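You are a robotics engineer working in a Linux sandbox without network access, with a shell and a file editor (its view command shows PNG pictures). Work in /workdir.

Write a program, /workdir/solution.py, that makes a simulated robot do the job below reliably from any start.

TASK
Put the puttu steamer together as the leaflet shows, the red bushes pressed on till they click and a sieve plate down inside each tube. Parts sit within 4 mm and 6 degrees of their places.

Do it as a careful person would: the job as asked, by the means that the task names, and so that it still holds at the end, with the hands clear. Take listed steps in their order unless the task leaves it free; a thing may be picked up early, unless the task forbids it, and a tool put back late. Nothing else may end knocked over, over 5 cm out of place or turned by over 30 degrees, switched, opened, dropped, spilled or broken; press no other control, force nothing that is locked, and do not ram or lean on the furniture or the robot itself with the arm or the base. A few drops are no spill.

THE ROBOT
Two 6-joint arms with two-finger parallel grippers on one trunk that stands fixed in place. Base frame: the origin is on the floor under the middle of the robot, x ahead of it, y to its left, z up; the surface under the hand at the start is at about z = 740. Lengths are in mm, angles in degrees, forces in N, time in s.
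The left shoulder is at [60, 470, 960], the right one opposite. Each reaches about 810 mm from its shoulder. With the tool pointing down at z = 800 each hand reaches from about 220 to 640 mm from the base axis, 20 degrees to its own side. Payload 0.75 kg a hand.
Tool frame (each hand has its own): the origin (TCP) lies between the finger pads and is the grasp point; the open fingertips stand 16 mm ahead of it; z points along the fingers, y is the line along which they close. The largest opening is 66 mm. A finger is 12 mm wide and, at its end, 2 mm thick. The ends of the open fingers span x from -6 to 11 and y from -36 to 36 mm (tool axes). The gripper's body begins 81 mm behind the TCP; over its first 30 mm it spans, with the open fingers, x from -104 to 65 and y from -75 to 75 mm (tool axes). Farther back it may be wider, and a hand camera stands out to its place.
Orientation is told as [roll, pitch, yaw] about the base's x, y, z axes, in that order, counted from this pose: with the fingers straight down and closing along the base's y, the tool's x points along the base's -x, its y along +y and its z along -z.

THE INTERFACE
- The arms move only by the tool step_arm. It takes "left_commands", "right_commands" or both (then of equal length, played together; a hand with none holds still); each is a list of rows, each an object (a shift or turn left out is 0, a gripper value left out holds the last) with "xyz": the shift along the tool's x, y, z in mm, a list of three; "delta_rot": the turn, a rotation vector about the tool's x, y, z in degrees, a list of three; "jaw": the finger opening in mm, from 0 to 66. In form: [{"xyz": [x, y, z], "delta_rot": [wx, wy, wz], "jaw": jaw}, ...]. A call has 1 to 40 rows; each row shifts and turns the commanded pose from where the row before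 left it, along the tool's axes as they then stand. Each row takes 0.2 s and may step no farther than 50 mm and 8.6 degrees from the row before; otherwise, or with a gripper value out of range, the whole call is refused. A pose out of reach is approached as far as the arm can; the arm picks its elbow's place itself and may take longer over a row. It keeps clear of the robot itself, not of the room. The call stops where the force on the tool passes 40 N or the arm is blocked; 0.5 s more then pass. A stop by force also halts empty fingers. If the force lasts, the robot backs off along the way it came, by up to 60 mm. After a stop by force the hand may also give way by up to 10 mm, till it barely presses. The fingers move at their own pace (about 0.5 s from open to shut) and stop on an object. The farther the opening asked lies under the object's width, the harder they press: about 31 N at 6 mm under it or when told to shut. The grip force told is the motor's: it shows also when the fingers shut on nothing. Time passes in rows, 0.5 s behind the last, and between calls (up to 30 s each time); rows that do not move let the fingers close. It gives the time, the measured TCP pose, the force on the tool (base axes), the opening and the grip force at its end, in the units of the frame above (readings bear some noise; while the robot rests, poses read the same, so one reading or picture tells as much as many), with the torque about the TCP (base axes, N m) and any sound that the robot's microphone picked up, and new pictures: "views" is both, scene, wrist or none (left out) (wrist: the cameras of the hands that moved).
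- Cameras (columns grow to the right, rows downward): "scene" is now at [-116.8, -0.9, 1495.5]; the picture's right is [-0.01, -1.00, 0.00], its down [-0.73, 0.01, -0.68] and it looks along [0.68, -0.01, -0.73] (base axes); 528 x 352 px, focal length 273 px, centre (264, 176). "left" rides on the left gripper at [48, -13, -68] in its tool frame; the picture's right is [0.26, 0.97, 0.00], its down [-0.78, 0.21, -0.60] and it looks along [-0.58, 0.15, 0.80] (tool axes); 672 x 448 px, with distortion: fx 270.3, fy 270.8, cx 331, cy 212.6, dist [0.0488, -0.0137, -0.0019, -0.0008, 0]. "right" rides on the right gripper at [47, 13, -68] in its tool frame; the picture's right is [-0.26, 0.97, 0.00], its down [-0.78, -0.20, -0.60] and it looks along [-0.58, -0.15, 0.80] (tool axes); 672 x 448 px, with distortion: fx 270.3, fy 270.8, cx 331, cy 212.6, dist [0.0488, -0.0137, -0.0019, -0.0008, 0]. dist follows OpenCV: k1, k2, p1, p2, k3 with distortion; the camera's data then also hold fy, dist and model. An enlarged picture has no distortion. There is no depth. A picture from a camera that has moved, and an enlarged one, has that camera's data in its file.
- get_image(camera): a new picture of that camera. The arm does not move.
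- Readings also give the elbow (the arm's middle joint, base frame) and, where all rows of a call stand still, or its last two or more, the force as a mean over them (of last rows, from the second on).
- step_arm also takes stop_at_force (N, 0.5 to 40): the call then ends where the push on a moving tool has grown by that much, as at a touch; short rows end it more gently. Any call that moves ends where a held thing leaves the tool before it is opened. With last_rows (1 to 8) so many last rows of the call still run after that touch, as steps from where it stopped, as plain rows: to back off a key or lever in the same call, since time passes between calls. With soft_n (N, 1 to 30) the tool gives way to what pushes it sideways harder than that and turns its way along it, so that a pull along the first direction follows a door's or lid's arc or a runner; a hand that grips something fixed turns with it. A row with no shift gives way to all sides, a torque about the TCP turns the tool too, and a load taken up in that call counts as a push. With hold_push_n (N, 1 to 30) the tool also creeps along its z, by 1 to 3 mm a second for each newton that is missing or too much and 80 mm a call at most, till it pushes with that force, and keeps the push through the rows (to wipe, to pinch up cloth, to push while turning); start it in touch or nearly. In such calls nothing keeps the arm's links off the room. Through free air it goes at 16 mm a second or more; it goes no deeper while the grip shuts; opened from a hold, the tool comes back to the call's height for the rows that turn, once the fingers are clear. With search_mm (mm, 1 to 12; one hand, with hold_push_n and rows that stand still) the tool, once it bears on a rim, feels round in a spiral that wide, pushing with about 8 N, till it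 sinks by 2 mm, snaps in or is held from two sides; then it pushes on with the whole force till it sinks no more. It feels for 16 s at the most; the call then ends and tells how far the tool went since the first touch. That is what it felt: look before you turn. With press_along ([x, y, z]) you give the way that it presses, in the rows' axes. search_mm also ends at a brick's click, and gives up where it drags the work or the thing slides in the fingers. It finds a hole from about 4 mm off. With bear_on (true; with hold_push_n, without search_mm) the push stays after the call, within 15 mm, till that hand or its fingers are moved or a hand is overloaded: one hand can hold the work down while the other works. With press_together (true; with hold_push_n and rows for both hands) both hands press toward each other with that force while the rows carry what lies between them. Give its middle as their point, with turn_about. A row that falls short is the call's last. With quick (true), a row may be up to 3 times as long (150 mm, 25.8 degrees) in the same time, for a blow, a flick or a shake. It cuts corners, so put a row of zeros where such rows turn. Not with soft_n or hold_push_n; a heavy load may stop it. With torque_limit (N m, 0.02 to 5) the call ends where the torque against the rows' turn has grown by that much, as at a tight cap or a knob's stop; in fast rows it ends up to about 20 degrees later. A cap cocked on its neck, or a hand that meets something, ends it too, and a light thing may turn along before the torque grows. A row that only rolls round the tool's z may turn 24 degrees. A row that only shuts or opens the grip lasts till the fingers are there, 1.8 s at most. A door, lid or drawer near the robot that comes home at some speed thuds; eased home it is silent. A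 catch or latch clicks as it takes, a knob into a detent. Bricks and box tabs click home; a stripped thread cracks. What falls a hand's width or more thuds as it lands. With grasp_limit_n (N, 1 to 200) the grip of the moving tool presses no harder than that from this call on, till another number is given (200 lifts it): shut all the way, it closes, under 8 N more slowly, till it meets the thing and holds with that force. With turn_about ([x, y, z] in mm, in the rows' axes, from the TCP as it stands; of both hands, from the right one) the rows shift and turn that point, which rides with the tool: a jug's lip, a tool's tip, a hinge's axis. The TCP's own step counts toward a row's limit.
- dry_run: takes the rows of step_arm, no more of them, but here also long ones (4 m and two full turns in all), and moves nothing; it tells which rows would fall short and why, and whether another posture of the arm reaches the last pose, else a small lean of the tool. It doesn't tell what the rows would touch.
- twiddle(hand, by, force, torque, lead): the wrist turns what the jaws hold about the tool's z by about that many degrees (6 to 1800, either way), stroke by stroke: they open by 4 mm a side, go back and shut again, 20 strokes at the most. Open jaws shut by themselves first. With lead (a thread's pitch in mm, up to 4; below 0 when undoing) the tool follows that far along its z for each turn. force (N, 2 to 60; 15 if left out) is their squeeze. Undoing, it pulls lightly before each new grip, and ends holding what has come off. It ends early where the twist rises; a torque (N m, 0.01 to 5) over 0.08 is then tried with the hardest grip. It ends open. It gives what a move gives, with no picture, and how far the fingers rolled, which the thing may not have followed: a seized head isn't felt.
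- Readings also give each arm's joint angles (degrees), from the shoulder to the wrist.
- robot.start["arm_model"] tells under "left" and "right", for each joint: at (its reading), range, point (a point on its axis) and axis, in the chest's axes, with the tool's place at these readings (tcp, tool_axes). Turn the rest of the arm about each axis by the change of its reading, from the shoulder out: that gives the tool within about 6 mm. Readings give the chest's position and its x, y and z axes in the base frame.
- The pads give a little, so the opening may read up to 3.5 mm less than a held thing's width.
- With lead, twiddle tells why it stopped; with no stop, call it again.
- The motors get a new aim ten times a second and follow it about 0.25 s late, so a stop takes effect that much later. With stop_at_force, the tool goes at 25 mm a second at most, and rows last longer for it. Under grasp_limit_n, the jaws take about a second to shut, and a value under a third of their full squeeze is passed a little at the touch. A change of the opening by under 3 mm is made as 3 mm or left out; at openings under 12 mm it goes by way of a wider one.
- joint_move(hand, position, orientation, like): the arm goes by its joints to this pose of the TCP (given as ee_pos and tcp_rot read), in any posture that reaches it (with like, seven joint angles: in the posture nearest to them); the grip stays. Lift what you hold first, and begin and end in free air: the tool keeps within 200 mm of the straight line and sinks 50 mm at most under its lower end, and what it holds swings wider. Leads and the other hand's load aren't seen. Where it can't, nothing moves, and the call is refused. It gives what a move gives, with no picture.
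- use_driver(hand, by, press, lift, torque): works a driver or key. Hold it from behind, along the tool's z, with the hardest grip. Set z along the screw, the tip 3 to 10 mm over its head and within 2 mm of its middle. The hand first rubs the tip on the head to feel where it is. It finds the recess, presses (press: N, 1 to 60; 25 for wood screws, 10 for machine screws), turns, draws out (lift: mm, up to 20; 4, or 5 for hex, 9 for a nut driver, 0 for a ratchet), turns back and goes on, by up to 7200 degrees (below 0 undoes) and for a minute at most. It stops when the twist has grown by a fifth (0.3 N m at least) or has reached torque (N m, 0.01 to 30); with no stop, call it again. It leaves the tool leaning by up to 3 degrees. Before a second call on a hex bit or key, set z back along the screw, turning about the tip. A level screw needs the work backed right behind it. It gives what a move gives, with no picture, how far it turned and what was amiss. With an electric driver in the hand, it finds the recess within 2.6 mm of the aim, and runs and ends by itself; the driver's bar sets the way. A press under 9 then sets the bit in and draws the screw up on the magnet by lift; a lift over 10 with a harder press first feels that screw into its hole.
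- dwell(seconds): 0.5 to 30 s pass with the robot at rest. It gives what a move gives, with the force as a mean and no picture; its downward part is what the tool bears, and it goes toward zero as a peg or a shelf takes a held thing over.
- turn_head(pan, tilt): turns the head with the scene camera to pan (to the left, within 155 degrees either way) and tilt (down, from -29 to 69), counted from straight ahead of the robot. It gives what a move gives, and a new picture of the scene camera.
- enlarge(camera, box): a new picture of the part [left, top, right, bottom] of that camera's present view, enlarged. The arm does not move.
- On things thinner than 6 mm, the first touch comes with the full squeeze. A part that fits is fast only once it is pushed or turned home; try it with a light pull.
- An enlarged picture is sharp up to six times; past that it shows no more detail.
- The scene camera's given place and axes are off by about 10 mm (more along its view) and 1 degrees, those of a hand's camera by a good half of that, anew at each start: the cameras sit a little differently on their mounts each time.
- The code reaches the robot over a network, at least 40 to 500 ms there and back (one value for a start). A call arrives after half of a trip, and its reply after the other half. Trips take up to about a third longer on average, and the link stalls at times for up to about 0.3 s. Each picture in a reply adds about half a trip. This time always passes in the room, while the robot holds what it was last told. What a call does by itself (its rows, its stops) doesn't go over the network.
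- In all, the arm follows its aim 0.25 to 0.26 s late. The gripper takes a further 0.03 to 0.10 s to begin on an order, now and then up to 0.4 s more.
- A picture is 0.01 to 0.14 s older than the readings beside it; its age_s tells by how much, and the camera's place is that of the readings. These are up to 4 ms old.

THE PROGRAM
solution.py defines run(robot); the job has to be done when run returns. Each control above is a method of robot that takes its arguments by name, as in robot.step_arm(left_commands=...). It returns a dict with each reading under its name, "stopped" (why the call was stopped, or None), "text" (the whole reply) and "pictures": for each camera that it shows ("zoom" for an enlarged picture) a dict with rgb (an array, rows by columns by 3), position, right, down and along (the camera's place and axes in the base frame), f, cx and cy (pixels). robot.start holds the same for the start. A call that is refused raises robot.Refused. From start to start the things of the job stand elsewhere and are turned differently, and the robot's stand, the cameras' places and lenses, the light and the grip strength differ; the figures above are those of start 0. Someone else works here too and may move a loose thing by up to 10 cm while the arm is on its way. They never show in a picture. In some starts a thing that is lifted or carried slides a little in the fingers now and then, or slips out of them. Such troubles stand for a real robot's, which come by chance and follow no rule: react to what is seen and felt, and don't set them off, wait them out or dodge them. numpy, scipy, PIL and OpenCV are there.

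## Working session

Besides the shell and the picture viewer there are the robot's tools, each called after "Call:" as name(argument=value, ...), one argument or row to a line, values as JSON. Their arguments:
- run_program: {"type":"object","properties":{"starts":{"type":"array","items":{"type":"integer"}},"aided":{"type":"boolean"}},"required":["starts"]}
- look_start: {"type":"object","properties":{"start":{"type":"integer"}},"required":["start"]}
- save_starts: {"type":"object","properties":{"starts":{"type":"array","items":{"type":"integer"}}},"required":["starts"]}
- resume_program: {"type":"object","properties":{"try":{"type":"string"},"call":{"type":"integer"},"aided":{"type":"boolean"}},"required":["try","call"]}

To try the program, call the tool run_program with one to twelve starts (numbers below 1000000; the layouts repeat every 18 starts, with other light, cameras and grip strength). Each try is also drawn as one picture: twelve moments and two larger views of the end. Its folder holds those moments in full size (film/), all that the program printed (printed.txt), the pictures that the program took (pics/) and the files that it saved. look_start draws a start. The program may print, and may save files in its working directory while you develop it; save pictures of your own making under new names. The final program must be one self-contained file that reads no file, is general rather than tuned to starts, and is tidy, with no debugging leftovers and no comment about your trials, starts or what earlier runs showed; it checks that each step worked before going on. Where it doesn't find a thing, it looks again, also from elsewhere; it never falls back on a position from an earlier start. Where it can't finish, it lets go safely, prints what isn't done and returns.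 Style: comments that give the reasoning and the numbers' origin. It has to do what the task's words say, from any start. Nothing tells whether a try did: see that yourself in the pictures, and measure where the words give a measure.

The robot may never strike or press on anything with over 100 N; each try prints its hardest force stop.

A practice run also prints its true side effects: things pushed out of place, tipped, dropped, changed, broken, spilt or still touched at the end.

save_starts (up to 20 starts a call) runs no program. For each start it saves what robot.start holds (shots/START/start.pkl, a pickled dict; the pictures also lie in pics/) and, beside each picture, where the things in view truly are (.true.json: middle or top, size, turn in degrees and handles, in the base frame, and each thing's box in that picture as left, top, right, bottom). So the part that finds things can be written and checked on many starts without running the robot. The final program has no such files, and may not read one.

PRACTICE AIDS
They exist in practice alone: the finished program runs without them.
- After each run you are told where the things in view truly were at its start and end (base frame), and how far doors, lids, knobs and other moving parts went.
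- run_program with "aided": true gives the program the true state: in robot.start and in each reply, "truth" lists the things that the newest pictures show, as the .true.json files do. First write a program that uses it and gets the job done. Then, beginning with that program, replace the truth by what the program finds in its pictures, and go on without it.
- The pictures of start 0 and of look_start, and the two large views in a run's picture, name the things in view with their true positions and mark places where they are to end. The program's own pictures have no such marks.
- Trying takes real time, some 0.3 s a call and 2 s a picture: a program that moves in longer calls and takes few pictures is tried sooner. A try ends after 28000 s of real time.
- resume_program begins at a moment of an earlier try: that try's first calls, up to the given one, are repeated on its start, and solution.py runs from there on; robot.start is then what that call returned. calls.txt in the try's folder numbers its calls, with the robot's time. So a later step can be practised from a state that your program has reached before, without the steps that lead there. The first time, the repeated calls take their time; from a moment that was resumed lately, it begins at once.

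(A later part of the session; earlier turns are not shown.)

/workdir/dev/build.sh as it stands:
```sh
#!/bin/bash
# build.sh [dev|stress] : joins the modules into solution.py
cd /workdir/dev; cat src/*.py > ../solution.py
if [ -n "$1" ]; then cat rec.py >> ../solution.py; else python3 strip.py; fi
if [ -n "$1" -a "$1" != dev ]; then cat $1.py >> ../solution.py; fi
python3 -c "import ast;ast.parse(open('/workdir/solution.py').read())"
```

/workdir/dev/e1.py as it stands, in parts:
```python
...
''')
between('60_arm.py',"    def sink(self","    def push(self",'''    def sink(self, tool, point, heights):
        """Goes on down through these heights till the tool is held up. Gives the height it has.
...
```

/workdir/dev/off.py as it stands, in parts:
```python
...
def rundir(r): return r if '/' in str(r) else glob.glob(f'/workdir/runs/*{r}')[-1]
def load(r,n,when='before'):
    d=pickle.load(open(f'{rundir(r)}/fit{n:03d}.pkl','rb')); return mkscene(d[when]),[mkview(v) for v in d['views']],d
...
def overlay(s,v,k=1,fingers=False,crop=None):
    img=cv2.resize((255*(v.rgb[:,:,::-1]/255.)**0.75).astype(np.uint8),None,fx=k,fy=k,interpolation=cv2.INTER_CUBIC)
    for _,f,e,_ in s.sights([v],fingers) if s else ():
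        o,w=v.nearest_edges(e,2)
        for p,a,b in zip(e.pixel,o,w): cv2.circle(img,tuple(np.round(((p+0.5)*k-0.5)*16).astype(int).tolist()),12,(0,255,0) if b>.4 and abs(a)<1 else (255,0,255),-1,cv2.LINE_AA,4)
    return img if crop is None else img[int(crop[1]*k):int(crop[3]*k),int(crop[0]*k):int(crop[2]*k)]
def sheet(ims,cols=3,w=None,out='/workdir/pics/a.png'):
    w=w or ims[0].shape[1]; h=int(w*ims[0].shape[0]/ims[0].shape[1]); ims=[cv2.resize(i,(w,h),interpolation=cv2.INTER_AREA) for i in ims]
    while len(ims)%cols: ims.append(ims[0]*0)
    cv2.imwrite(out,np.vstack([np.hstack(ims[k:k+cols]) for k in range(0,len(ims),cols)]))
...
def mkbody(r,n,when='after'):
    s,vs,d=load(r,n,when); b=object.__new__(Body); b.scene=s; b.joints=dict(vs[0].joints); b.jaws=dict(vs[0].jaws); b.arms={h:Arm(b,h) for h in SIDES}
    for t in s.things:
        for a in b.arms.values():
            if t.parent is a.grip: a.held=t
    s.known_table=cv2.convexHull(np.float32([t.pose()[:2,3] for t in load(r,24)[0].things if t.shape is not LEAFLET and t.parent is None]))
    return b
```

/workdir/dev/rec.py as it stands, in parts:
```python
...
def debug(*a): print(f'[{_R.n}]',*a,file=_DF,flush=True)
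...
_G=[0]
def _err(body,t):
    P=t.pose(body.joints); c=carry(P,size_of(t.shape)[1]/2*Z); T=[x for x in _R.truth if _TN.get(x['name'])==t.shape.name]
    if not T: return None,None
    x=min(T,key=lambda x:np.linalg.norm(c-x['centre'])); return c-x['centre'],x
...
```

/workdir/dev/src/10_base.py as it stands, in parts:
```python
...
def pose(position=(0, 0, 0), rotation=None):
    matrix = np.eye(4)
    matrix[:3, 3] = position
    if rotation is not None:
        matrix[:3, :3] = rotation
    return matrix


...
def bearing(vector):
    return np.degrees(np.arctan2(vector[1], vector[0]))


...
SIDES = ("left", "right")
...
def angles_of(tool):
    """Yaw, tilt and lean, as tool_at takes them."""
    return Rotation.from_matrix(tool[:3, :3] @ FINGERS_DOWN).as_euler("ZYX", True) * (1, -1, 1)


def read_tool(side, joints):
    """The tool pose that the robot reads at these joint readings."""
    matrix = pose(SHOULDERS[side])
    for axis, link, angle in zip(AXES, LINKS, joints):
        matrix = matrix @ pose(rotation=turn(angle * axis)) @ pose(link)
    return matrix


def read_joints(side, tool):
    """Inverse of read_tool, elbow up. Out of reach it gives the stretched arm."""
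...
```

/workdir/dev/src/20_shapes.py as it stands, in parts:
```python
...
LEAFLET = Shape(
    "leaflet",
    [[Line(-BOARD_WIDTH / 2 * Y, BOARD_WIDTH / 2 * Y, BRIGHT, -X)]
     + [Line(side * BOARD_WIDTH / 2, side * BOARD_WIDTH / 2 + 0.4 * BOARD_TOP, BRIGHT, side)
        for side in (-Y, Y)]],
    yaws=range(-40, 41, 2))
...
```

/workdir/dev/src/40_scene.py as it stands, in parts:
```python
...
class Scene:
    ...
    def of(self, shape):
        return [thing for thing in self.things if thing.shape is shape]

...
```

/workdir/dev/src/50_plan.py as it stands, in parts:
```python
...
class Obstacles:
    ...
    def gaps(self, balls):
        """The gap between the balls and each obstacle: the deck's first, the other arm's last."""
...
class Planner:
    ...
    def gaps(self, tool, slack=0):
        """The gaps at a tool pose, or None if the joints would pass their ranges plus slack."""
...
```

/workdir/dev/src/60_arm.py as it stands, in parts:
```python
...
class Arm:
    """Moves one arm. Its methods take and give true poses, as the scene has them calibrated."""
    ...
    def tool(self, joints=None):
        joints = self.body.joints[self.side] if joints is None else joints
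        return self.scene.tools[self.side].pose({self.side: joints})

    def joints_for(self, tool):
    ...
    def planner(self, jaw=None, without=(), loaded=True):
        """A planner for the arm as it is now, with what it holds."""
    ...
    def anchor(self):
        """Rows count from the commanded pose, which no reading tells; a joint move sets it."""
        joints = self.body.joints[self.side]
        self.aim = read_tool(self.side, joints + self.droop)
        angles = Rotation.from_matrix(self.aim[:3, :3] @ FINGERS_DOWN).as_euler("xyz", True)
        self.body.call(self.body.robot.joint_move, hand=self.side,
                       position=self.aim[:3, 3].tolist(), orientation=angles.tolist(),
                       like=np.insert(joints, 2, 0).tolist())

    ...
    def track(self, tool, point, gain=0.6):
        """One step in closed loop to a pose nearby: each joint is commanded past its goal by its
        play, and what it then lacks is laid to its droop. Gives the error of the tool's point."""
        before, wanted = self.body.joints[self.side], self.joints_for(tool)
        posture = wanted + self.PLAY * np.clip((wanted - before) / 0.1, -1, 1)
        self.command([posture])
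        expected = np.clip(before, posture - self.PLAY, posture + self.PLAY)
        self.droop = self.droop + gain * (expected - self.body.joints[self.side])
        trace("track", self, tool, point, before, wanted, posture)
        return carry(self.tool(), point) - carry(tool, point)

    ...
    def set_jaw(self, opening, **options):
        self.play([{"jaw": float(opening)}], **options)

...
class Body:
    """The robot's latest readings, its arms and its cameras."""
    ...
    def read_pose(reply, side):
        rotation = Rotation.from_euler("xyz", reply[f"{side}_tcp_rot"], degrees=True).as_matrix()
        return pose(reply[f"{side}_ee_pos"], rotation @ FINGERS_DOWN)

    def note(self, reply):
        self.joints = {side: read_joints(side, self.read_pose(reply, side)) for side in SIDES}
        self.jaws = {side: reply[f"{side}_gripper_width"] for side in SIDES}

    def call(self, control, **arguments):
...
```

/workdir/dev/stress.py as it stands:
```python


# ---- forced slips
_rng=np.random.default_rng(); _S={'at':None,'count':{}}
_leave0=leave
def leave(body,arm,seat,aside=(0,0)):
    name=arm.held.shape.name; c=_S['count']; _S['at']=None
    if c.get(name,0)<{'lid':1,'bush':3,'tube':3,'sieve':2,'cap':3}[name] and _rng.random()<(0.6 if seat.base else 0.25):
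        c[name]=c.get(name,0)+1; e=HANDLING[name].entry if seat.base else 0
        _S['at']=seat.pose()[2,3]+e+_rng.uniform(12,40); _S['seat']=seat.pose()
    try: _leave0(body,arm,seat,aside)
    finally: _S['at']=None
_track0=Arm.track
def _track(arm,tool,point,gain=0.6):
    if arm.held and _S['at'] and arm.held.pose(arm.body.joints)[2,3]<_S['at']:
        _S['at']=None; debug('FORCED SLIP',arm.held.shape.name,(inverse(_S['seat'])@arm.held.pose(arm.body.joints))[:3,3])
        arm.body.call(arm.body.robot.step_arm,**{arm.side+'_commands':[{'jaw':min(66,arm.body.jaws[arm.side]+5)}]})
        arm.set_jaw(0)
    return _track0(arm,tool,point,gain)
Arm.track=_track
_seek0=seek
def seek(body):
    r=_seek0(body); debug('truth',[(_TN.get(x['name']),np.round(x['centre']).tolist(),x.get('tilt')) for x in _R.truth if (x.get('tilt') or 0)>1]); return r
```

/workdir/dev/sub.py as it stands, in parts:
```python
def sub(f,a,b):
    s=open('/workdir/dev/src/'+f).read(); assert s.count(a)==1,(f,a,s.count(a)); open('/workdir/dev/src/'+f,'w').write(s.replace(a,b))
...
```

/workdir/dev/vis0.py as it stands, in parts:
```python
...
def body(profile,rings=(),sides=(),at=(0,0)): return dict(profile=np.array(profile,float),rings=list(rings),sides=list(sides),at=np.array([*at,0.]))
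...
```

```bash
cd /workdir; for s in 6 11; do echo == $s; grep -B5 -A2 -E "TROUBLE the bush is not" runs/035_start$s/debug.txt | cut -c1-180 | sed 's/np.float64//g'; done;  for s in 6 8; do echo == $s; grep -B3 -E "TROUBLE the tube stays" runs/035_start$s/debug.txt | cut -c1-180 | sed 's/np.float64//g'; done
```

```text
== 6
[249] sits bush [ 3.42 -2.53 -5.14] 0.8
[249] truth []
[249] route bush [444.  79.] 142.1 left 55 [438.  78. 824.]
[255] fit63 bush err[ 1.4 -0.3 -3.4] true tilt 0 foot [825.0, 840.0] lean 0.4 z 821.9 | sieve:0.38/21 tube:0.48/54 *bush:0.62/162
[268] fit64 bush err[ 1.4 -0.3 -3.4] true tilt 0 foot [825.0, 840.0] lean 0.2 z 821.9 | tube:0.48/29 tube:0.33/39 cap:0.02/14 *bush:0.07/131
[268] TROUBLE the bush is not where it was
[291] at seat? bush Sight(due=(189.0), found=(126.6245346069336)) [-0.27 -0.64 -0.28] 0.2213300157093257
[291] sits bush [-0.27 -0.64 -0.28] 0.2
--
[321] fit89 bush err[-0.2 -0.2 -1.3] true tilt 0 foot [824.0, 839.0] lean 0.1 z 823.0 | cap:0.48/46 *bush:0.67/272
[321] sits bush [-0.2  -0.14 -0.56] 0.1
[322] route bush [207. 176.] 7.6 left 15 [378.  24. 824.]
[328] fit90 bush err[0.  0.2 0.7] true tilt 0 foot [740.0, 755.0] lean 0.0 z 740.0 | pot:0.00/10 *bush:0.82/257
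[341] fit91 bush err[-19.  -49.8   0.7] true tilt 0 foot [740.0, 755.0] lean 0.0 z 740.0 | *bush:0.02/258
[341] TROUBLE the bush is not where it was
[357] detect scene bush 0.88 [228. 224.]
[357] truth []
== 11
[384] pressed 12 [5.6, -7.1, 21.8]
[394] fit72 bush err[-0.3  0.6 -1.7] true tilt 0 foot [824.0, 839.0] lean 0.1 z 822.5 | leaflet:0.17/12 *bush:0.60/291
[394] sits bush [-0.13 -0.11 -0.58] 0.0
[395] route bush [217. 330.] 12.3 left 19 [314.  55. 823.]
[401] fit73 bush err[-77.8   0.    0.9] true tilt 0 foot [740.0, 755.0] lean 0.0 z 740.1 | *bush:0.01/270
[401] TROUBLE the bush is not where it was
[417] detect scene bush 1.0 [294. 332.]
[417] truth []
== 6
[735] fit165 tube err[0.1 0.4 0.4] true tilt 1 foot [898.0, 1025.0] lean 1.4 z 898.5 | *tube:0.71/315
[740] FORCED SLIP tube [-0.04 -0.12 27.68]
[756] rests at 19.8
[756] TROUBLE the tube stays 20 mm over its place
--
[767] fit166 tube err[ 0.6  1.4 17.3] true tilt 2 foot [858.0, 986.0] lean 0.9 z 876.3 | *tube:0.16/298
[768] FORCED SLIP tube [-4.48  0.48 30.08]
[786] rests at 19.4
[786] TROUBLE the tube stays 19 mm over its place
== 8
[850] fit178 tube err[ 1.1 -0.7 -0.4] true tilt 2 foot [902.0, 1029.0] lean 1.2 z 902.1 | *tube:0.49/300
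[855] FORCED SLIP tube [ 0.7  -1.6  27.64]
[871] rests at 20.4
[871] TROUBLE the tube stays 20 mm over its place
[882] fit179 tube err[ 1.1 -3.  18.3] true tilt 1 foot [865.0, 991.0] lean 0.9 z 883.9 | *tube:0.09/252
[896] rests at 19.7
[896] TROUBLE the tube stays 20 mm over its place
```

```bash
cd /workdir; sed -n '/^\[76[0-9]\]/p' runs/035_start41/debug.txt | cut -c1-150; awk -F'[][]' '$2>=783 && $2<=826' runs/035_start41/track.txt | cut -c1-140; awk '$1>=791 && $1<=806' runs/035_start41/replies.txt | sed 's/l:.* r:/r:/' | cut -c1-160; echo; awk -F'[][]' '$2>=812 && $2<=832' runs/035_start34/track.txt | cut -c1-140;  awk '$1>=818 && $1<=834' runs/035_start34/replies.txt | sed 's/l:.* r:/r:/' | cut -c1-160
```

```text
[761] fit134 tube err[ 0.6 -1.6  0.2] true tilt 0 foot [824.0, 949.0] lean 0.2 z 823.3 | *tube:0.65/232
[761] sits tube [-0.51  0.47  0.53] 0.1
[762] route tube [703. -71.] 10.1 right 55 [460.  41. 823.]
[768] fit135 tube err[ 2.5  0.3 -0.2] true tilt 0 foot [740.0, 865.0] lean 0.2 z 739.9 | *tube:0.82/186
[783]    z=871.9 e [-0.1  1.5  1.3] droop [ 0.05 -1.61 -0.31 -0.28 -0.22  0.24] F 2.3 w 66.0
[784]    z=869.0 e [-0.2 -0.3 -0.7] droop [ 0.04 -1.62 -0.31 -0.44 -0.25  0.4 ] F 0.8 w 66.0
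[785]    z=866.2 e [0.6 0.4 0.1] droop [ 0.05 -1.64 -0.33 -0.56 -0.12  0.56] F 1.7 w 66.0
[786]    z=863.3 e [-0.4  0.6  0.6] droop [ 0.05 -1.54 -0.54 -0.57 -0.02  0.62] F 1.9 w 66.0
[787]    z=860.4 e [-0.  -0.1  0.1] droop [ 0.04 -1.52 -0.59 -0.66  0.04  0.6 ] F 2.0 w 66.0
[788]    z=857.5 e [0.8 0.3 1.9] droop [ 0.04 -1.56 -0.39 -0.62 -0.06  0.58] F 2.1 w 66.0
[789]    z=854.6 e [0.5 0.6 0.4] droop [ 0.04 -1.57 -0.38 -0.55  0.02  0.52] F 2.7 w 66.0
[790]    z=851.8 e [-0.4  0.6 -2. ] droop [ 0.05 -1.64 -0.34 -0.53 -0.06  0.5 ] F 1.3 w 66.0
[791]    z=848.9 e [0.1 0.7 0.7] droop [ 0.03 -1.66 -0.27 -0.33 -0.15  0.27] F 1.3 w 66.0
[793]    z=860.7 e [-0.7 -0.2 -4.2] droop [ 0.04 -1.83 -0.29 -0.44 -0.11  0.43] F -1.6 w 55.4
[794]    z=864.7 e [-2.  -0.7 -7. ] droop [ 0.03 -2.11 -0.18 -0.57 -0.63  0.51] F -3.9 w 55.4
[795]    z=872.7 e [ -1.2   1.3 -11.1] droop [ 0.04 -2.62 -0.14 -0.13 -0.58  0.16] F -5.3 w 55.4
[796]    z=888.7 e [ -3.6  -0.9 -26.7] droop [ 0.01 -3.62 -0.66 -0.35 -0.16  0.44] F -7.7 w 55.4
[797]    z=901.7 e [ -5.4   0.7 -38.5] droop [ 0.05 -5.15 -1.04 -0.26 -0.17  0.43] F -10.7 w 55.4
[810]    z=919.7 e [ 2.4 -0.5 42.4] droop [ 0.02 -2.64 -1.6   0.11  0.28 -0.25] F -4.0 w 55.4
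[811]    z=899.7 e [ 2.5 -2.5 19.9] droop [ 0.02 -1.95 -0.78 -0.34 -0.21  0.03] F 1.0 w 55.4
[812]    z=882.4 e [ 2.7 -1.1  7.3] droop [ 0.02 -1.63 -0.74 -0.23 -0.04 -0.15] F 0.7 w 55.4
[813]    z=870.3 e [ 1.9 -1.3  2.5] droop [ 0.03 -1.65 -0.45 -0.34 -0.06 -0.11] F 1.4 w 55.4
[814]    z=861.8 e [ 0.6 -1.1  0.1] droop [ 0.02 -1.58 -0.61 -0.27  0.1  -0.41] F 0.7 w 55.4
[815]    z=855.9 e [ 0.2 -0.4  0.7] droop [ 0.03 -1.49 -0.71 -0.23  0.24 -0.35] F 0.4 w 55.4
[821]    z=977.3 e [-1.   2.3  9.6] droop [ 0.12 -0.97 -0.69 -0.22  0.06 -0.22] F -1.6 w 14.9
[822]    z=981.3 e [-0.7 -0.3 -2.4] droop [ 0.07 -1.01 -0.87 -0.08  0.07 -0.34] F 0.7 w 14.9
[823]    z=989.3 e [ 0.2 -0.3 -2.6] droop [ 0.06 -1.18 -0.82 -0.04  0.02 -0.22] F -3.3 w 14.9
[824]    z=1005.3 e [ 0.7 -1.3 -7.3] droop [ 0.05 -1.62 -0.71 -0.17 -0.02  0.06] F -3.6 w 14.9
[825]    z=1013.3 e [ 1.1 -0.  -2.9] droop [ 0.06 -1.89 -0.57 -0.03 -0.02 -0.06] F -3.6 w 14.9
791 step_arm t=919.3 r:[698.8, -80.2, 853.7] F[1.2, 0.7, 1.3] w66.0 g0.0
792 step_arm t=920.8 r:[699.8, -81.6, 854.1] F[-8.6, -6.3, 1.7] w55.4 g33.1
793 step_arm t=921.6 r:[699.3, -82.1, 853.9] F[3.4, 1.8, -1.6] w55.4 g32.6
794 step_arm t=922.3 r:[698.4, -83.2, 855.2] F[-3.3, -2.0, -3.9] w55.4 g32.8
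795 step_arm t=923.2 r:[698.0, -81.1, 859.0] F[1.4, 0.0, -5.3] w55.4 g33.6
796 step_arm t=924.0 r:[697.0, -84.2, 859.5] F[10.8, 7.3, -7.7] w55.4 g33.1
797 step_arm t=924.8 r:[694.6, -83.8, 860.8] F[13.7, 8.9, -10.7] w55.4 g33.0
798 dwell t=925.9 r:[695.0, -83.9, 862.0] F[14.2, 8.4, -10.5] w55.4 g33.0
801 dwell t=927.1 r:[695.1, -83.7, 863.1] F[14.6, 8.7, -10.0] w55.4 g33.1
802 step_arm t=928.7 r:[688.4, -87.3, 859.4] F[-11.6, -7.1, -0.6] w55.4 g33.5
803 dwell t=930.2 r:[688.6, -87.1, 859.0] F[-10.7, -7.1, 1.0] w55.4 g32.9
804 joint_move t=931.2 r:[690.6, -85.9, 876.7] F[0.2, 0.0, -5.1] w55.4 g32.7
805 step_arm t=935.6 r:[454.6, 23.9, 1054.8] F[-7.3, -6.7, -4.4] w55.4 g32.5
806 dwell t=936.7 r:[455.5, 24.8, 1055.0] F[-7.1, -5.5, -3.4] w55.4 g32.9

[812]    z=865.7 e [ 0.9  0.3 -0. ] droop [-0.02 -1.35 -0.04  0.2  -0.09 -0.06] F 1.1 w 66.0
[813]    z=862.9 e [ 0.4  1.  -1.1] droop [-0.02 -1.36 -0.11  0.19  0.07 -0.06] F -0.1 w 66.0
[814]    z=860.1 e [-1.1  0.2 -0.4] droop [-0.01 -1.3  -0.22  0.17  0.1  -0.01] F 0.8 w 66.0
[815]    z=857.4 e [0.2 0.3 0.1] droop [-0.02 -1.34 -0.13  0.23  0.03 -0.08] F 0.7 w 66.0
[816]    z=854.6 e [ 0.1  0.8 -1.9] droop [-0.03 -1.38 -0.16  0.29  0.15 -0.16] F 2.2 w 66.0
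[817]    z=851.8 e [-0.8 -0.7 -1.1] droop [-0.03 -1.42 -0.19  0.24  0.09 -0.15] F 1.0 w 66.0
[818]    z=849.0 e [-1.3 -0.6 -0.3] droop [-0.03 -1.43 -0.17  0.3  -0.08 -0.24] F 0.8 w 66.0
[820]    z=857.6 e [-0.5  0.  -3.7] droop [-0.03 -1.6  -0.27  0.22  0.07 -0.11] F -4.0 w 55.2
[821]    z=861.6 e [-1.8  0.1 -7.1] droop [-0.02 -2.01 -0.23  0.45 -0.03 -0.27] F -5.5 w 55.2
[822]    z=869.6 e [-0.5  0.2 -4.6] droop [-0.02 -2.35 -0.06  0.64 -0.14 -0.41] F -5.5 w 55.2
[823]    z=885.6 e [ 0.9 -0.1  1.5] droop [ 0.01 -2.31 -0.08  0.35 -0.08 -0.05] F -2.4 w 56.5
[828]    z=896.8 e [-0.1  1.   2.2] droop [ 0.03 -2.03 -0.32  0.38  0.19 -0.07] F -1.5 w 15.0
[829]    z=900.8 e [-0.1 -0.4  2.8] droop [ 0.03 -1.92 -0.22  0.35 -0.03 -0.1 ] F 0.0 w 15.0
[830]    z=908.8 e [-0.8 -0.1 -3.1] droop [ 0.   -2.05 -0.29  0.44 -0.03 -0.08] F -3.7 w 15.0
[831]    z=924.8 e [-0.3 -0.5 -0.3] droop [ 0.01 -2.14 -0.16  0.45 -0.23 -0.17] F -4.4 w 15.0
[832]    z=932.8 e [-0.2 -0.1  0.6] droop [ 0.02 -2.11 -0.11  0.51 -0.32 -0.27] F -2.4 w 15.0
818 step_arm t=1074.7 r:[528.9, -110.6, 855.3] F[-4.0, -4.2, 0.8] w66.0 g0.1
819 step_arm t=1076.2 r:[529.6, -108.6, 855.2] F[-3.6, -3.8, 2.0] w55.2 g30.5
820 step_arm t=1077.0 r:[529.2, -108.9, 855.5] F[0.3, -1.4, -4.0] w55.2 g30.8
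821 step_arm t=1077.8 r:[528.2, -109.6, 856.1] F[-0.1, -0.7, -5.5] w55.2 g30.9
822 step_arm t=1078.5 r:[529.2, -108.8, 866.7] F[1.4, -0.6, -5.5] w55.2 g30.8
823 step_arm t=1079.3 r:[530.5, -108.2, 889.0] F[0.7, -0.5, -2.4] w56.5 g0.0
824 step_arm t=1080.5 r:[529.7, -107.3, 894.9] F[-0.1, -0.3, -0.6] w0.0 g23.7
825 dwell t=1082.0 r:[529.7, -107.3, 895.0] F[-0.6, -1.3, -0.6] w0.0 g23.8
826 step_arm t=1083.0 r:[529.5, -107.2, 894.8] F[-2.9, -2.8, 0.0] w15.0 g0.0
827 joint_move t=1087.3 r:[529.3, -106.1, 895.0] F[3.8, 4.4, -1.4] w15.0 g0.0
828 step_arm t=1088.0 r:[528.8, -106.5, 901.1] F[3.0, 3.4, -1.5] w15.0 g0.1
829 step_arm t=1088.8 r:[529.7, -107.6, 905.7] F[-5.4, -5.6, 0.0] w15.0 g0.0
830 step_arm t=1089.6 r:[529.0, -107.8, 907.8] F[0.3, 1.3, -3.7] w15.0 g0.0
831 step_arm t=1090.3 r:[529.8, -107.9, 926.8] F[1.0, -0.6, -4.4] w15.0 g0.1
832 step_arm t=1091.1 r:[529.6, -107.5, 935.8] F[1.6, 2.1, -2.4] w15.0 g0.0
833 step_arm t=1095.5 r:[276.6, -432.3, 1118.1] F[1.2, 0.3, -2.5] w15.0 g0.0
834 dwell t=1097.1 r:[276.3, -432.4, 1118.8] F[0.9, 0.5, -1.2] w15.0 g0.1
```

```bash
cd /workdir/dev; cat off.py | cut -c1-220
```

```text
"""offline tools: load recorded fits, draw overlays"""
import glob,pickle,sys,os
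exec(''.join(open(f).read() for f in sorted(glob.glob('/workdir/dev/src/*.py'))))
def debug(*a): print(*a)
def trace(*a): pass
np.set_printoptions(precision=2,suppress=True,linewidth=200)
SH={s.name:s for s in(POT,LID,BUSH,TUBE,SIEVE,CAP,LEAFLET)}
TN={'steamer pot':'pot','nozzle lid':'lid','rubber bush':'bush','puttu tube':'tube','sieve plate':'sieve','vented cap':'cap','leaflet':'leaflet'}
def mkview(d):
    rgb=cv2.imdecode(np.frombuffer(d['png'],np.uint8),1); v=View({**d['meta'],'rgb':rgb},d['camera'],d['joints'],d['jaws']); v.rgb=rgb; v.n=d['n']; return v
def mkscene(d):
    s=Scene(np.eye(4),{h:np.eye(4) for h in SIDES})
    for p,l,name,live in d['frames'][len(s.frames):]:
        t=Thing(s,SH[name],l,np.zeros(6))
        if not live: s.things.remove(t)
    for f,(p,l,name,live) in zip(s.frames,d['frames']): f.parent=None if p is None else s.frames[p]; f.local=l
    s.covariance=d['cov'].copy(); return s
def rundir(r): return r if '/' in str(r) else glob.glob(f'/workdir/runs/*{r}')[-1]
def load(r,n,when='before'):
    d=pickle.load(open(f'{rundir(r)}/fit{n:03d}.pkl','rb')); return mkscene(d[when]),[mkview(v) for v in d['views']],d
def nfits(r): return len(glob.glob(rundir(r)+'/fit*.pkl'))
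def overlay(s,v,k=1,fingers=False,crop=None):
    img=cv2.resize((255*(v.rgb[:,:,::-1]/255.)**0.75).astype(np.uint8),None,fx=k,fy=k,interpolation=cv2.INTER_CUBIC)
    for _,f,e,_ in s.sights([v],fingers) if s else ():
        o,w=v.nearest_edges(e,2)
        for p,a,b in zip(e.pixel,o,w): cv2.circle(img,tuple(np.round(((p+0.5)*k-0.5)*16).astype(int).tolist()),12,(0,255,0) if b>.4 and abs(a)<1 else (255,0,255),-1,cv2.LINE_AA,4)
    return img if crop is None else img[int(crop[1]*k):int(crop[3]*k),int(crop[0]*k):int(crop[2]*k)]
def sheet(ims,cols=3,w=None,out='/workdir/pics/a.png'):
    w=w or ims[0].shape[1]; h=int(w*ims[0].shape[0]/ims[0].shape[1]); ims=[cv2.resize(i,(w,h),interpolation=cv2.INTER_AREA) for i in ims]
    while len(ims)%cols: ims.append(ims[0]*0)
    cv2.imwrite(out,np.vstack([np.hstack(ims[k:k+cols]) for k in range(0,len(ims),cols)]))
def truth0(r):
    T={}
    for e in pickle.load(open(rundir(r)+'/log.pkl','rb')):
        if e[0]=='truth':
            for t in e[2]: T.setdefault((TN.get(t['name']),tuple(t['centre'])),t)
    return T
def cs(c): return ' '.join(f"{getattr(getattr(f,'shape',0),'name','tip')}:{c[1]/c[0]:.2f}/{c[0]:.0f}" for f,c in c.items() if c[0])
def mkbody(r,n,when='after'):
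    s,vs,d=load(r,n,when); b=object.__new__(Body); b.scene=s; b.joints=dict(vs[0].joints); b.jaws=dict(vs[0].jaws); b.arms={h:Arm(b,h) for h in SIDES}
    for t in s.things:
        for a in b.arms.values():
            if t.parent is a.grip: a.held=t
    s.known_table=cv2.convexHull(np.float32([t.pose()[:2,3] for t in load(r,24)[0].things if t.shape is not LEAFLET and t.parent is None]))
    return b
```

```bash
cd /workdir/dev; cat > /tmp/a.py <<'EOF'
exec(open('/workdir/dev/off.py').read())
r='035_start41'
ims=[]
for n in (136,137):
    s,vs,d=load(r,n,'after')
    for v in vs: ims.append(overlay(None,v,1))
b=mkbody(r,137); s=b.scene; a=b.arms['right']
L=s.of(LEAFLET)[0].pose(); print('leaflet',L[:3,3],bearing(L[:,0]))
print('joints',b.joints['right'],angles_of(a.tool()),a.tool()[:3,3])
print([(t.shape.name,t.pose(b.joints)[:3,3].round().tolist()) for t in s.things])
print(a.planner().gaps(a.tool(),180).round())
print([x for x in d['truth'] if x['name']=='leaflet'])
b=mkbody('035_start34',178); a=b.arms['right']; print(b.joints['right'],angles_of(a.tool()))
ims.append(cv2.imread(sorted(glob.glob(rundir(r)+'/film/*'))[5]))
sheet(ims,2,672)
EOF
python3 /tmp/a.py
```

```text
leaflet [758.65 254.85 740.68] -13.270645252639191
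joints [-31.94  62.95  37.42   4.81  29.29  -8.04] [29.67 51.76 -0.2 ] [695.75 -75.65 864.44]
[('leaflet', [759.0, 255.0, 741.0]), ('cap', [359.0, -85.0, 740.0]), ('sieve', [570.0, -85.0, 740.0]), ('sieve', [480.0, -118.0, 740.0]), ('cap', [449.0, -247.0, 740.0]), ('bush', [460.0, 41.0, 823.0]), ('sieve', [541.0, -328.0, 740.0]), ('lid', [496.0, 69.0, 812.0]), ('tube', [542.0, 52.0, 823.0]), ('tube', [491.0, 117.0, 823.0]), ('tube', [696.0, -77.0, 747.0]), ('cap', [499.0, -451.0, 740.0]), ('pot', [496.0, 70.0, 740.0]), ('bush', [540.0, 52.0, 823.0]), ('bush', [490.0, 116.0, 823.0])]
[202.   5. 244. 288.  91.  99. 669. 183. 228. 241.  72.  27. 151. 106. 190. 197. 144. 211. 167.  97. 145. 187. 153. 113.  82.  81. 163. 162. 288. 287. 112.  99. 105. 178. 590.]
[{'name': 'leaflet', 'centre': [851.0, 226.0, 873.0], 'size': [420.0, 193.0, 265.0], 'yaw': -104.0, 'tilt': 0, 'foot_top_z': [740.0, 1005.0]}]
[-49.42  40.45  73.17  49.37  54.25 -91.26] [-15.04  43.37  -0.18]
```

View /workdir/pics/a.png

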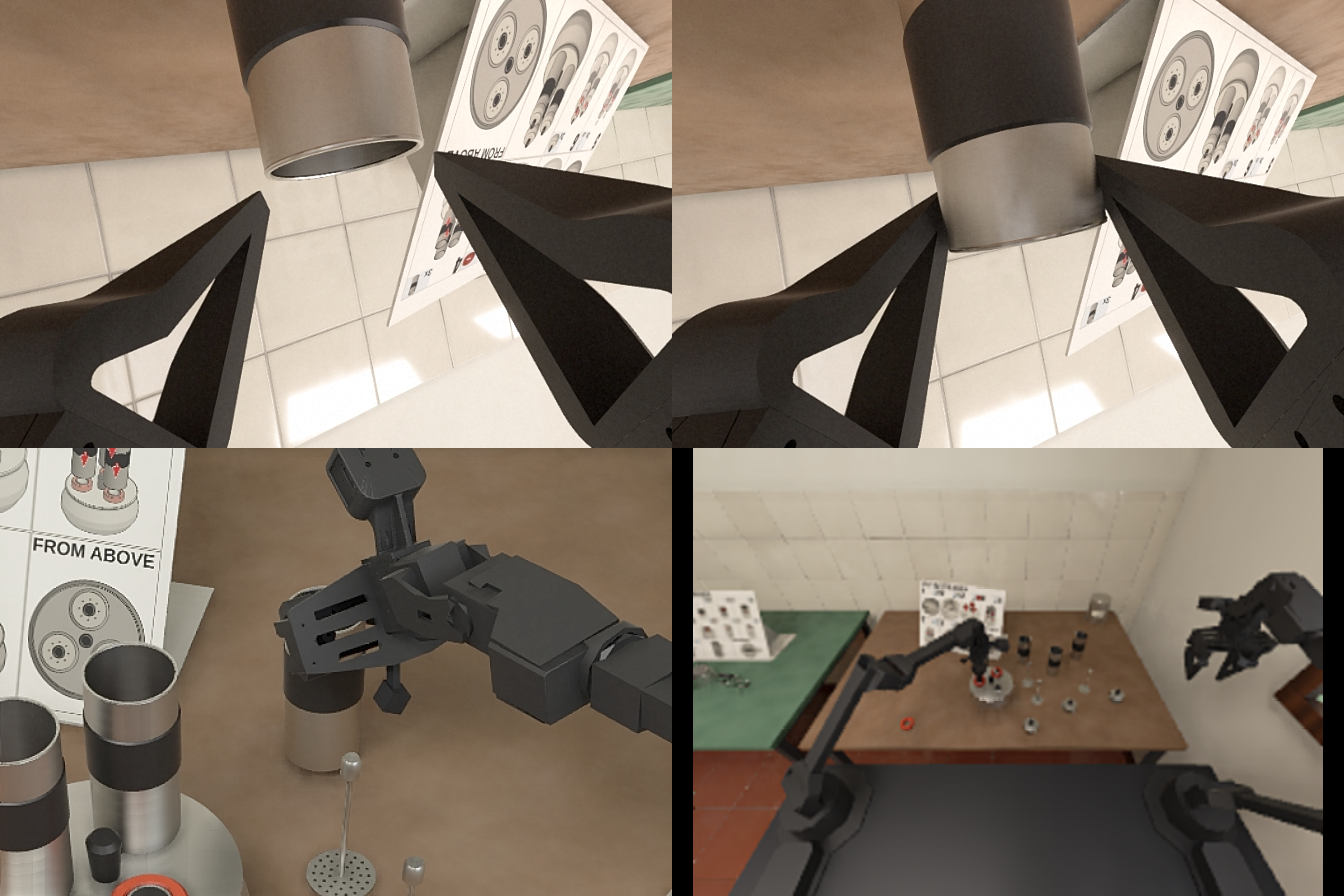

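```bash
cd /workdir/dev; cat > /tmp/a.py <<'EOF'
exec(open('/workdir/dev/off.py').read())
for n in (0,7):
    s=pickle.load(open(f'/workdir/shots/{n}/start.pkl','rb'))
    print([k for k in s if 'joint' in k])
    for h in SIDES:
        print(h,[s[k] for k in s if 'joint' in k and k.startswith(h)],read_joints(h,Body.read_pose(s,h)))
import re
for f in sorted(glob.glob('/workdir/runs/0[23]*/calls.txt')):
    L=[l.split() for l in open(f) if l[0].isdigit()]
    slow=[(b[0],round(float(b[1])-float(a[1]),1)) for a,b in zip(L,L[1:]) if b[3]=='joint_move' and float(b[1])-float(a[1])>2.8 and int(b[0])>60]
    if slow: print(f.split('/')[-2],slow)
EOF
python3 /tmp/a.py; cd ..; awk -F'[][]' '$2>=896 && $2<=1010' runs/035_start8/debug.txt | cut -c1-150 | sed 's/np.float64//g'
```

```text
['left_joint angles', 'right_joint angles']
left [[56.1, 38.8, 0.0, 39.0, 0.1, 103.1, 55.9]] [ 56.08  38.79  38.98   0.02 103.09  55.99]
right [[21.6, 5.8, 0.0, 84.0, 0.1, 90.9, 21.4]] [-21.57   5.79  84.04  -0.13  90.76 -21.47]
['left_joint angles', 'right_joint angles']
left [[53.0, 23.1, 0.0, 75.0, 0.1, 82.7, 52.9]] [53.07 23.12 74.89  0.04 82.77 53.06]
right [[50.0, 6.7, 0.0, 74.0, 0.0, 99.9, 49.9]] [-50.05   6.65  74.05  -0.05  99.86 -49.95]
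034_start41 [('693', 4.3), ('701', 4.8)]
035_start34 [('488', 4.3), ('496', 4.6), ('827', 4.3), ('867', 6.0)]
035_start41 [('820', 4.3), ('828', 4.4)]
[896] rests at 19.7
[896] TROUBLE the tube stays 20 mm over its place
[907] jumped tube Sight(due=(344.0), found=(53.868141174316406)) Sight(due=(333.0), found=(136.65038681030273)
[907] fit180 tube err[ 0.2 -1.5  0.3] true tilt 1 foot [874.0, 1000.0] lean 0.6 z 874.9 | *tube:0.41/333 tube:0.46/173
[928] rests at 2.6
[938] jumped tube Sight(due=(249.0), found=(101.97112274169922)) Sight(due=(250.0), found=(179.23097229003906)
[938] fit181 tube err[ 1.4 -0.9 -0.4] true tilt 0 foot [824.0, 949.0] lean 0.1 z 823.2 | *tube:0.72/250
[938] sits tube [-0.45  0.26  0.68] 0.5
[939] route sieve [505.  -1.] 4.4 left 25 [495. 128. 843.]
[945] fit182 sieve err[ 0.5 -1.6 -0.3] true tilt 0 foot [740.0, 854.0] lean 0.2 z 739.8 | *sieve:1.00/85
[959] fit183 sieve err[ 0.5 -1.7 -0.3] true tilt 0 foot [740.0, 854.0] lean 0.2 z 739.8 | *sieve:1.00/42
[966] width 11.5 off [-1.78  0.44 -2.14]
[975] fit184 sieve err[ 1.2 -2.  -1.1] true tilt 0 foot [787.0, 901.0] lean 0.2 z 786.0 | *sieve:1.00/101
[980] fit185 sieve err[ 2.3 -1.3 -0.7] true tilt 0 foot [984.0, 1098.0] lean 0.4 z 983.3 | *sieve:0.60/106
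[980] FORCED SLIP sieve [  0.07  -1.64 140.44]
[981] >> heard: thud
[982] TROUBLE the sieve slipped out of the fingers
[1006] at seat? sieve Sight(due=(12.0), found=(11.835674285888672)) [ 0.23 -1.26  5.85] 14.694585639223137
[1006] sits sieve [ 0.23 -1.26  5.85] 14.7
[1006] truth [('sieve', [500.0, 140.0, 910.0], 13)]
[1007] route sieve [495. 127.] 5.6 left 34 [495. 128. 843.]
```

```bash
cd /workdir/dev; python3 - <<'EOF'
import sys; sys.path.insert(0,'/workdir/dev')
from sub import *
f='60_arm.py'
sub(f,'''        joints = self.body.joints[self.side]
        self.aim = read_tool(self.side, joints + self.droop)
''','''        self.aim = read_tool(self.side, self.body.joints[self.side] + self.droop)
''')
sub(f,'''like=np.insert(joints, 2, 0).tolist())''','''like=self.body.postures[self.side])  # any other would swing the hand round''')
sub(f,'''        self.joints = {side: read_joints(side, self.read_pose(reply, side)) for side in SIDES}
''','''        # The robot counts the right arm's joints mirrored; here both arms count like the left.
        self.joints = {side: read_joints(side, self.read_pose(reply, side)) for side in SIDES}
        self.postures = {side: list(reply[f"{side}_joint angles"]) for side in SIDES}
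''')
sub(f,'''        self.droop = self.droop + gain * (expected - self.body.joints[self.side])
''','''        droop = self.droop + gain * (expected - self.body.joints[self.side])
        self.droop = np.clip(droop, self.DROOP - 2.5, self.DROOP + 2.5)  # more is not the weight's
''')
s=open('rec.py').read()
s=s.replace('''def _err(body,t):''','''_cmd0=Arm.command
def _cmd(arm,postures):
    P=np.array([arm.body.joints[arm.side],*postures]); st=np.abs(np.diff(P,axis=0)).max(); mp=P[:,4].min()
    if st>22 or mp<12: debug('WRIST step',round(st),'min pitch',round(mp))
    try: _cmd0(arm,postures)
    finally:
        if arm.body.postures[arm.side][5]<0: debug('FLIPPED',arm.body.postures[arm.side])
Arm.command=_cmd
def _err(body,t):''')
open('rec.py','w').write(s)
s=open('stress.py').read()
s+='''
_rise0=Arm.rise
def _rise(arm,height):
    if arm.held and height==45:
        name='up '+arm.held.shape.name; c=_S['count']
        if c.get(name,0)<(2 if 'tube' in name or 'sieve' in name else 1) and _rng.random()<0.4:
            c[name]=c.get(name,0)+1; h=_rng.uniform(15,36); _rise0(arm,h); debug('FORCED SLIP at rise',name,round(h))
            arm.body.call(arm.body.robot.step_arm,**{arm.side+'_commands':[{'jaw':min(66,arm.body.jaws[arm.side]+5)}]}); arm.set_jaw(0); height-=h
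    _rise0(arm,height)
Arm.rise=_rise
'''
s=s.replace("{'lid':1,'bush':3,'tube':3,'sieve':2,'cap':3}","{'lid':1,'bush':2,'tube':3,'sieve':1,'cap':2}")
open('stress.py','w').write(s)
EOF
./build.sh stress; grep -n -A8 "def anchor" src/60_arm.py
```

```text
62:    def anchor(self):
63-        """Rows count from the commanded pose, which no reading tells; a joint move sets it."""
64-        self.aim = read_tool(self.side, self.body.joints[self.side] + self.droop)
65-        angles = Rotation.from_matrix(self.aim[:3, :3] @ FINGERS_DOWN).as_euler("xyz", True)
66-        self.body.call(self.body.robot.joint_move, hand=self.side,
67-                       position=self.aim[:3, 3].tolist(), orientation=angles.tolist(),
68-                       like=self.body.postures[self.side])  # any other would swing the hand round
69-
70-    def command(self, postures):
```

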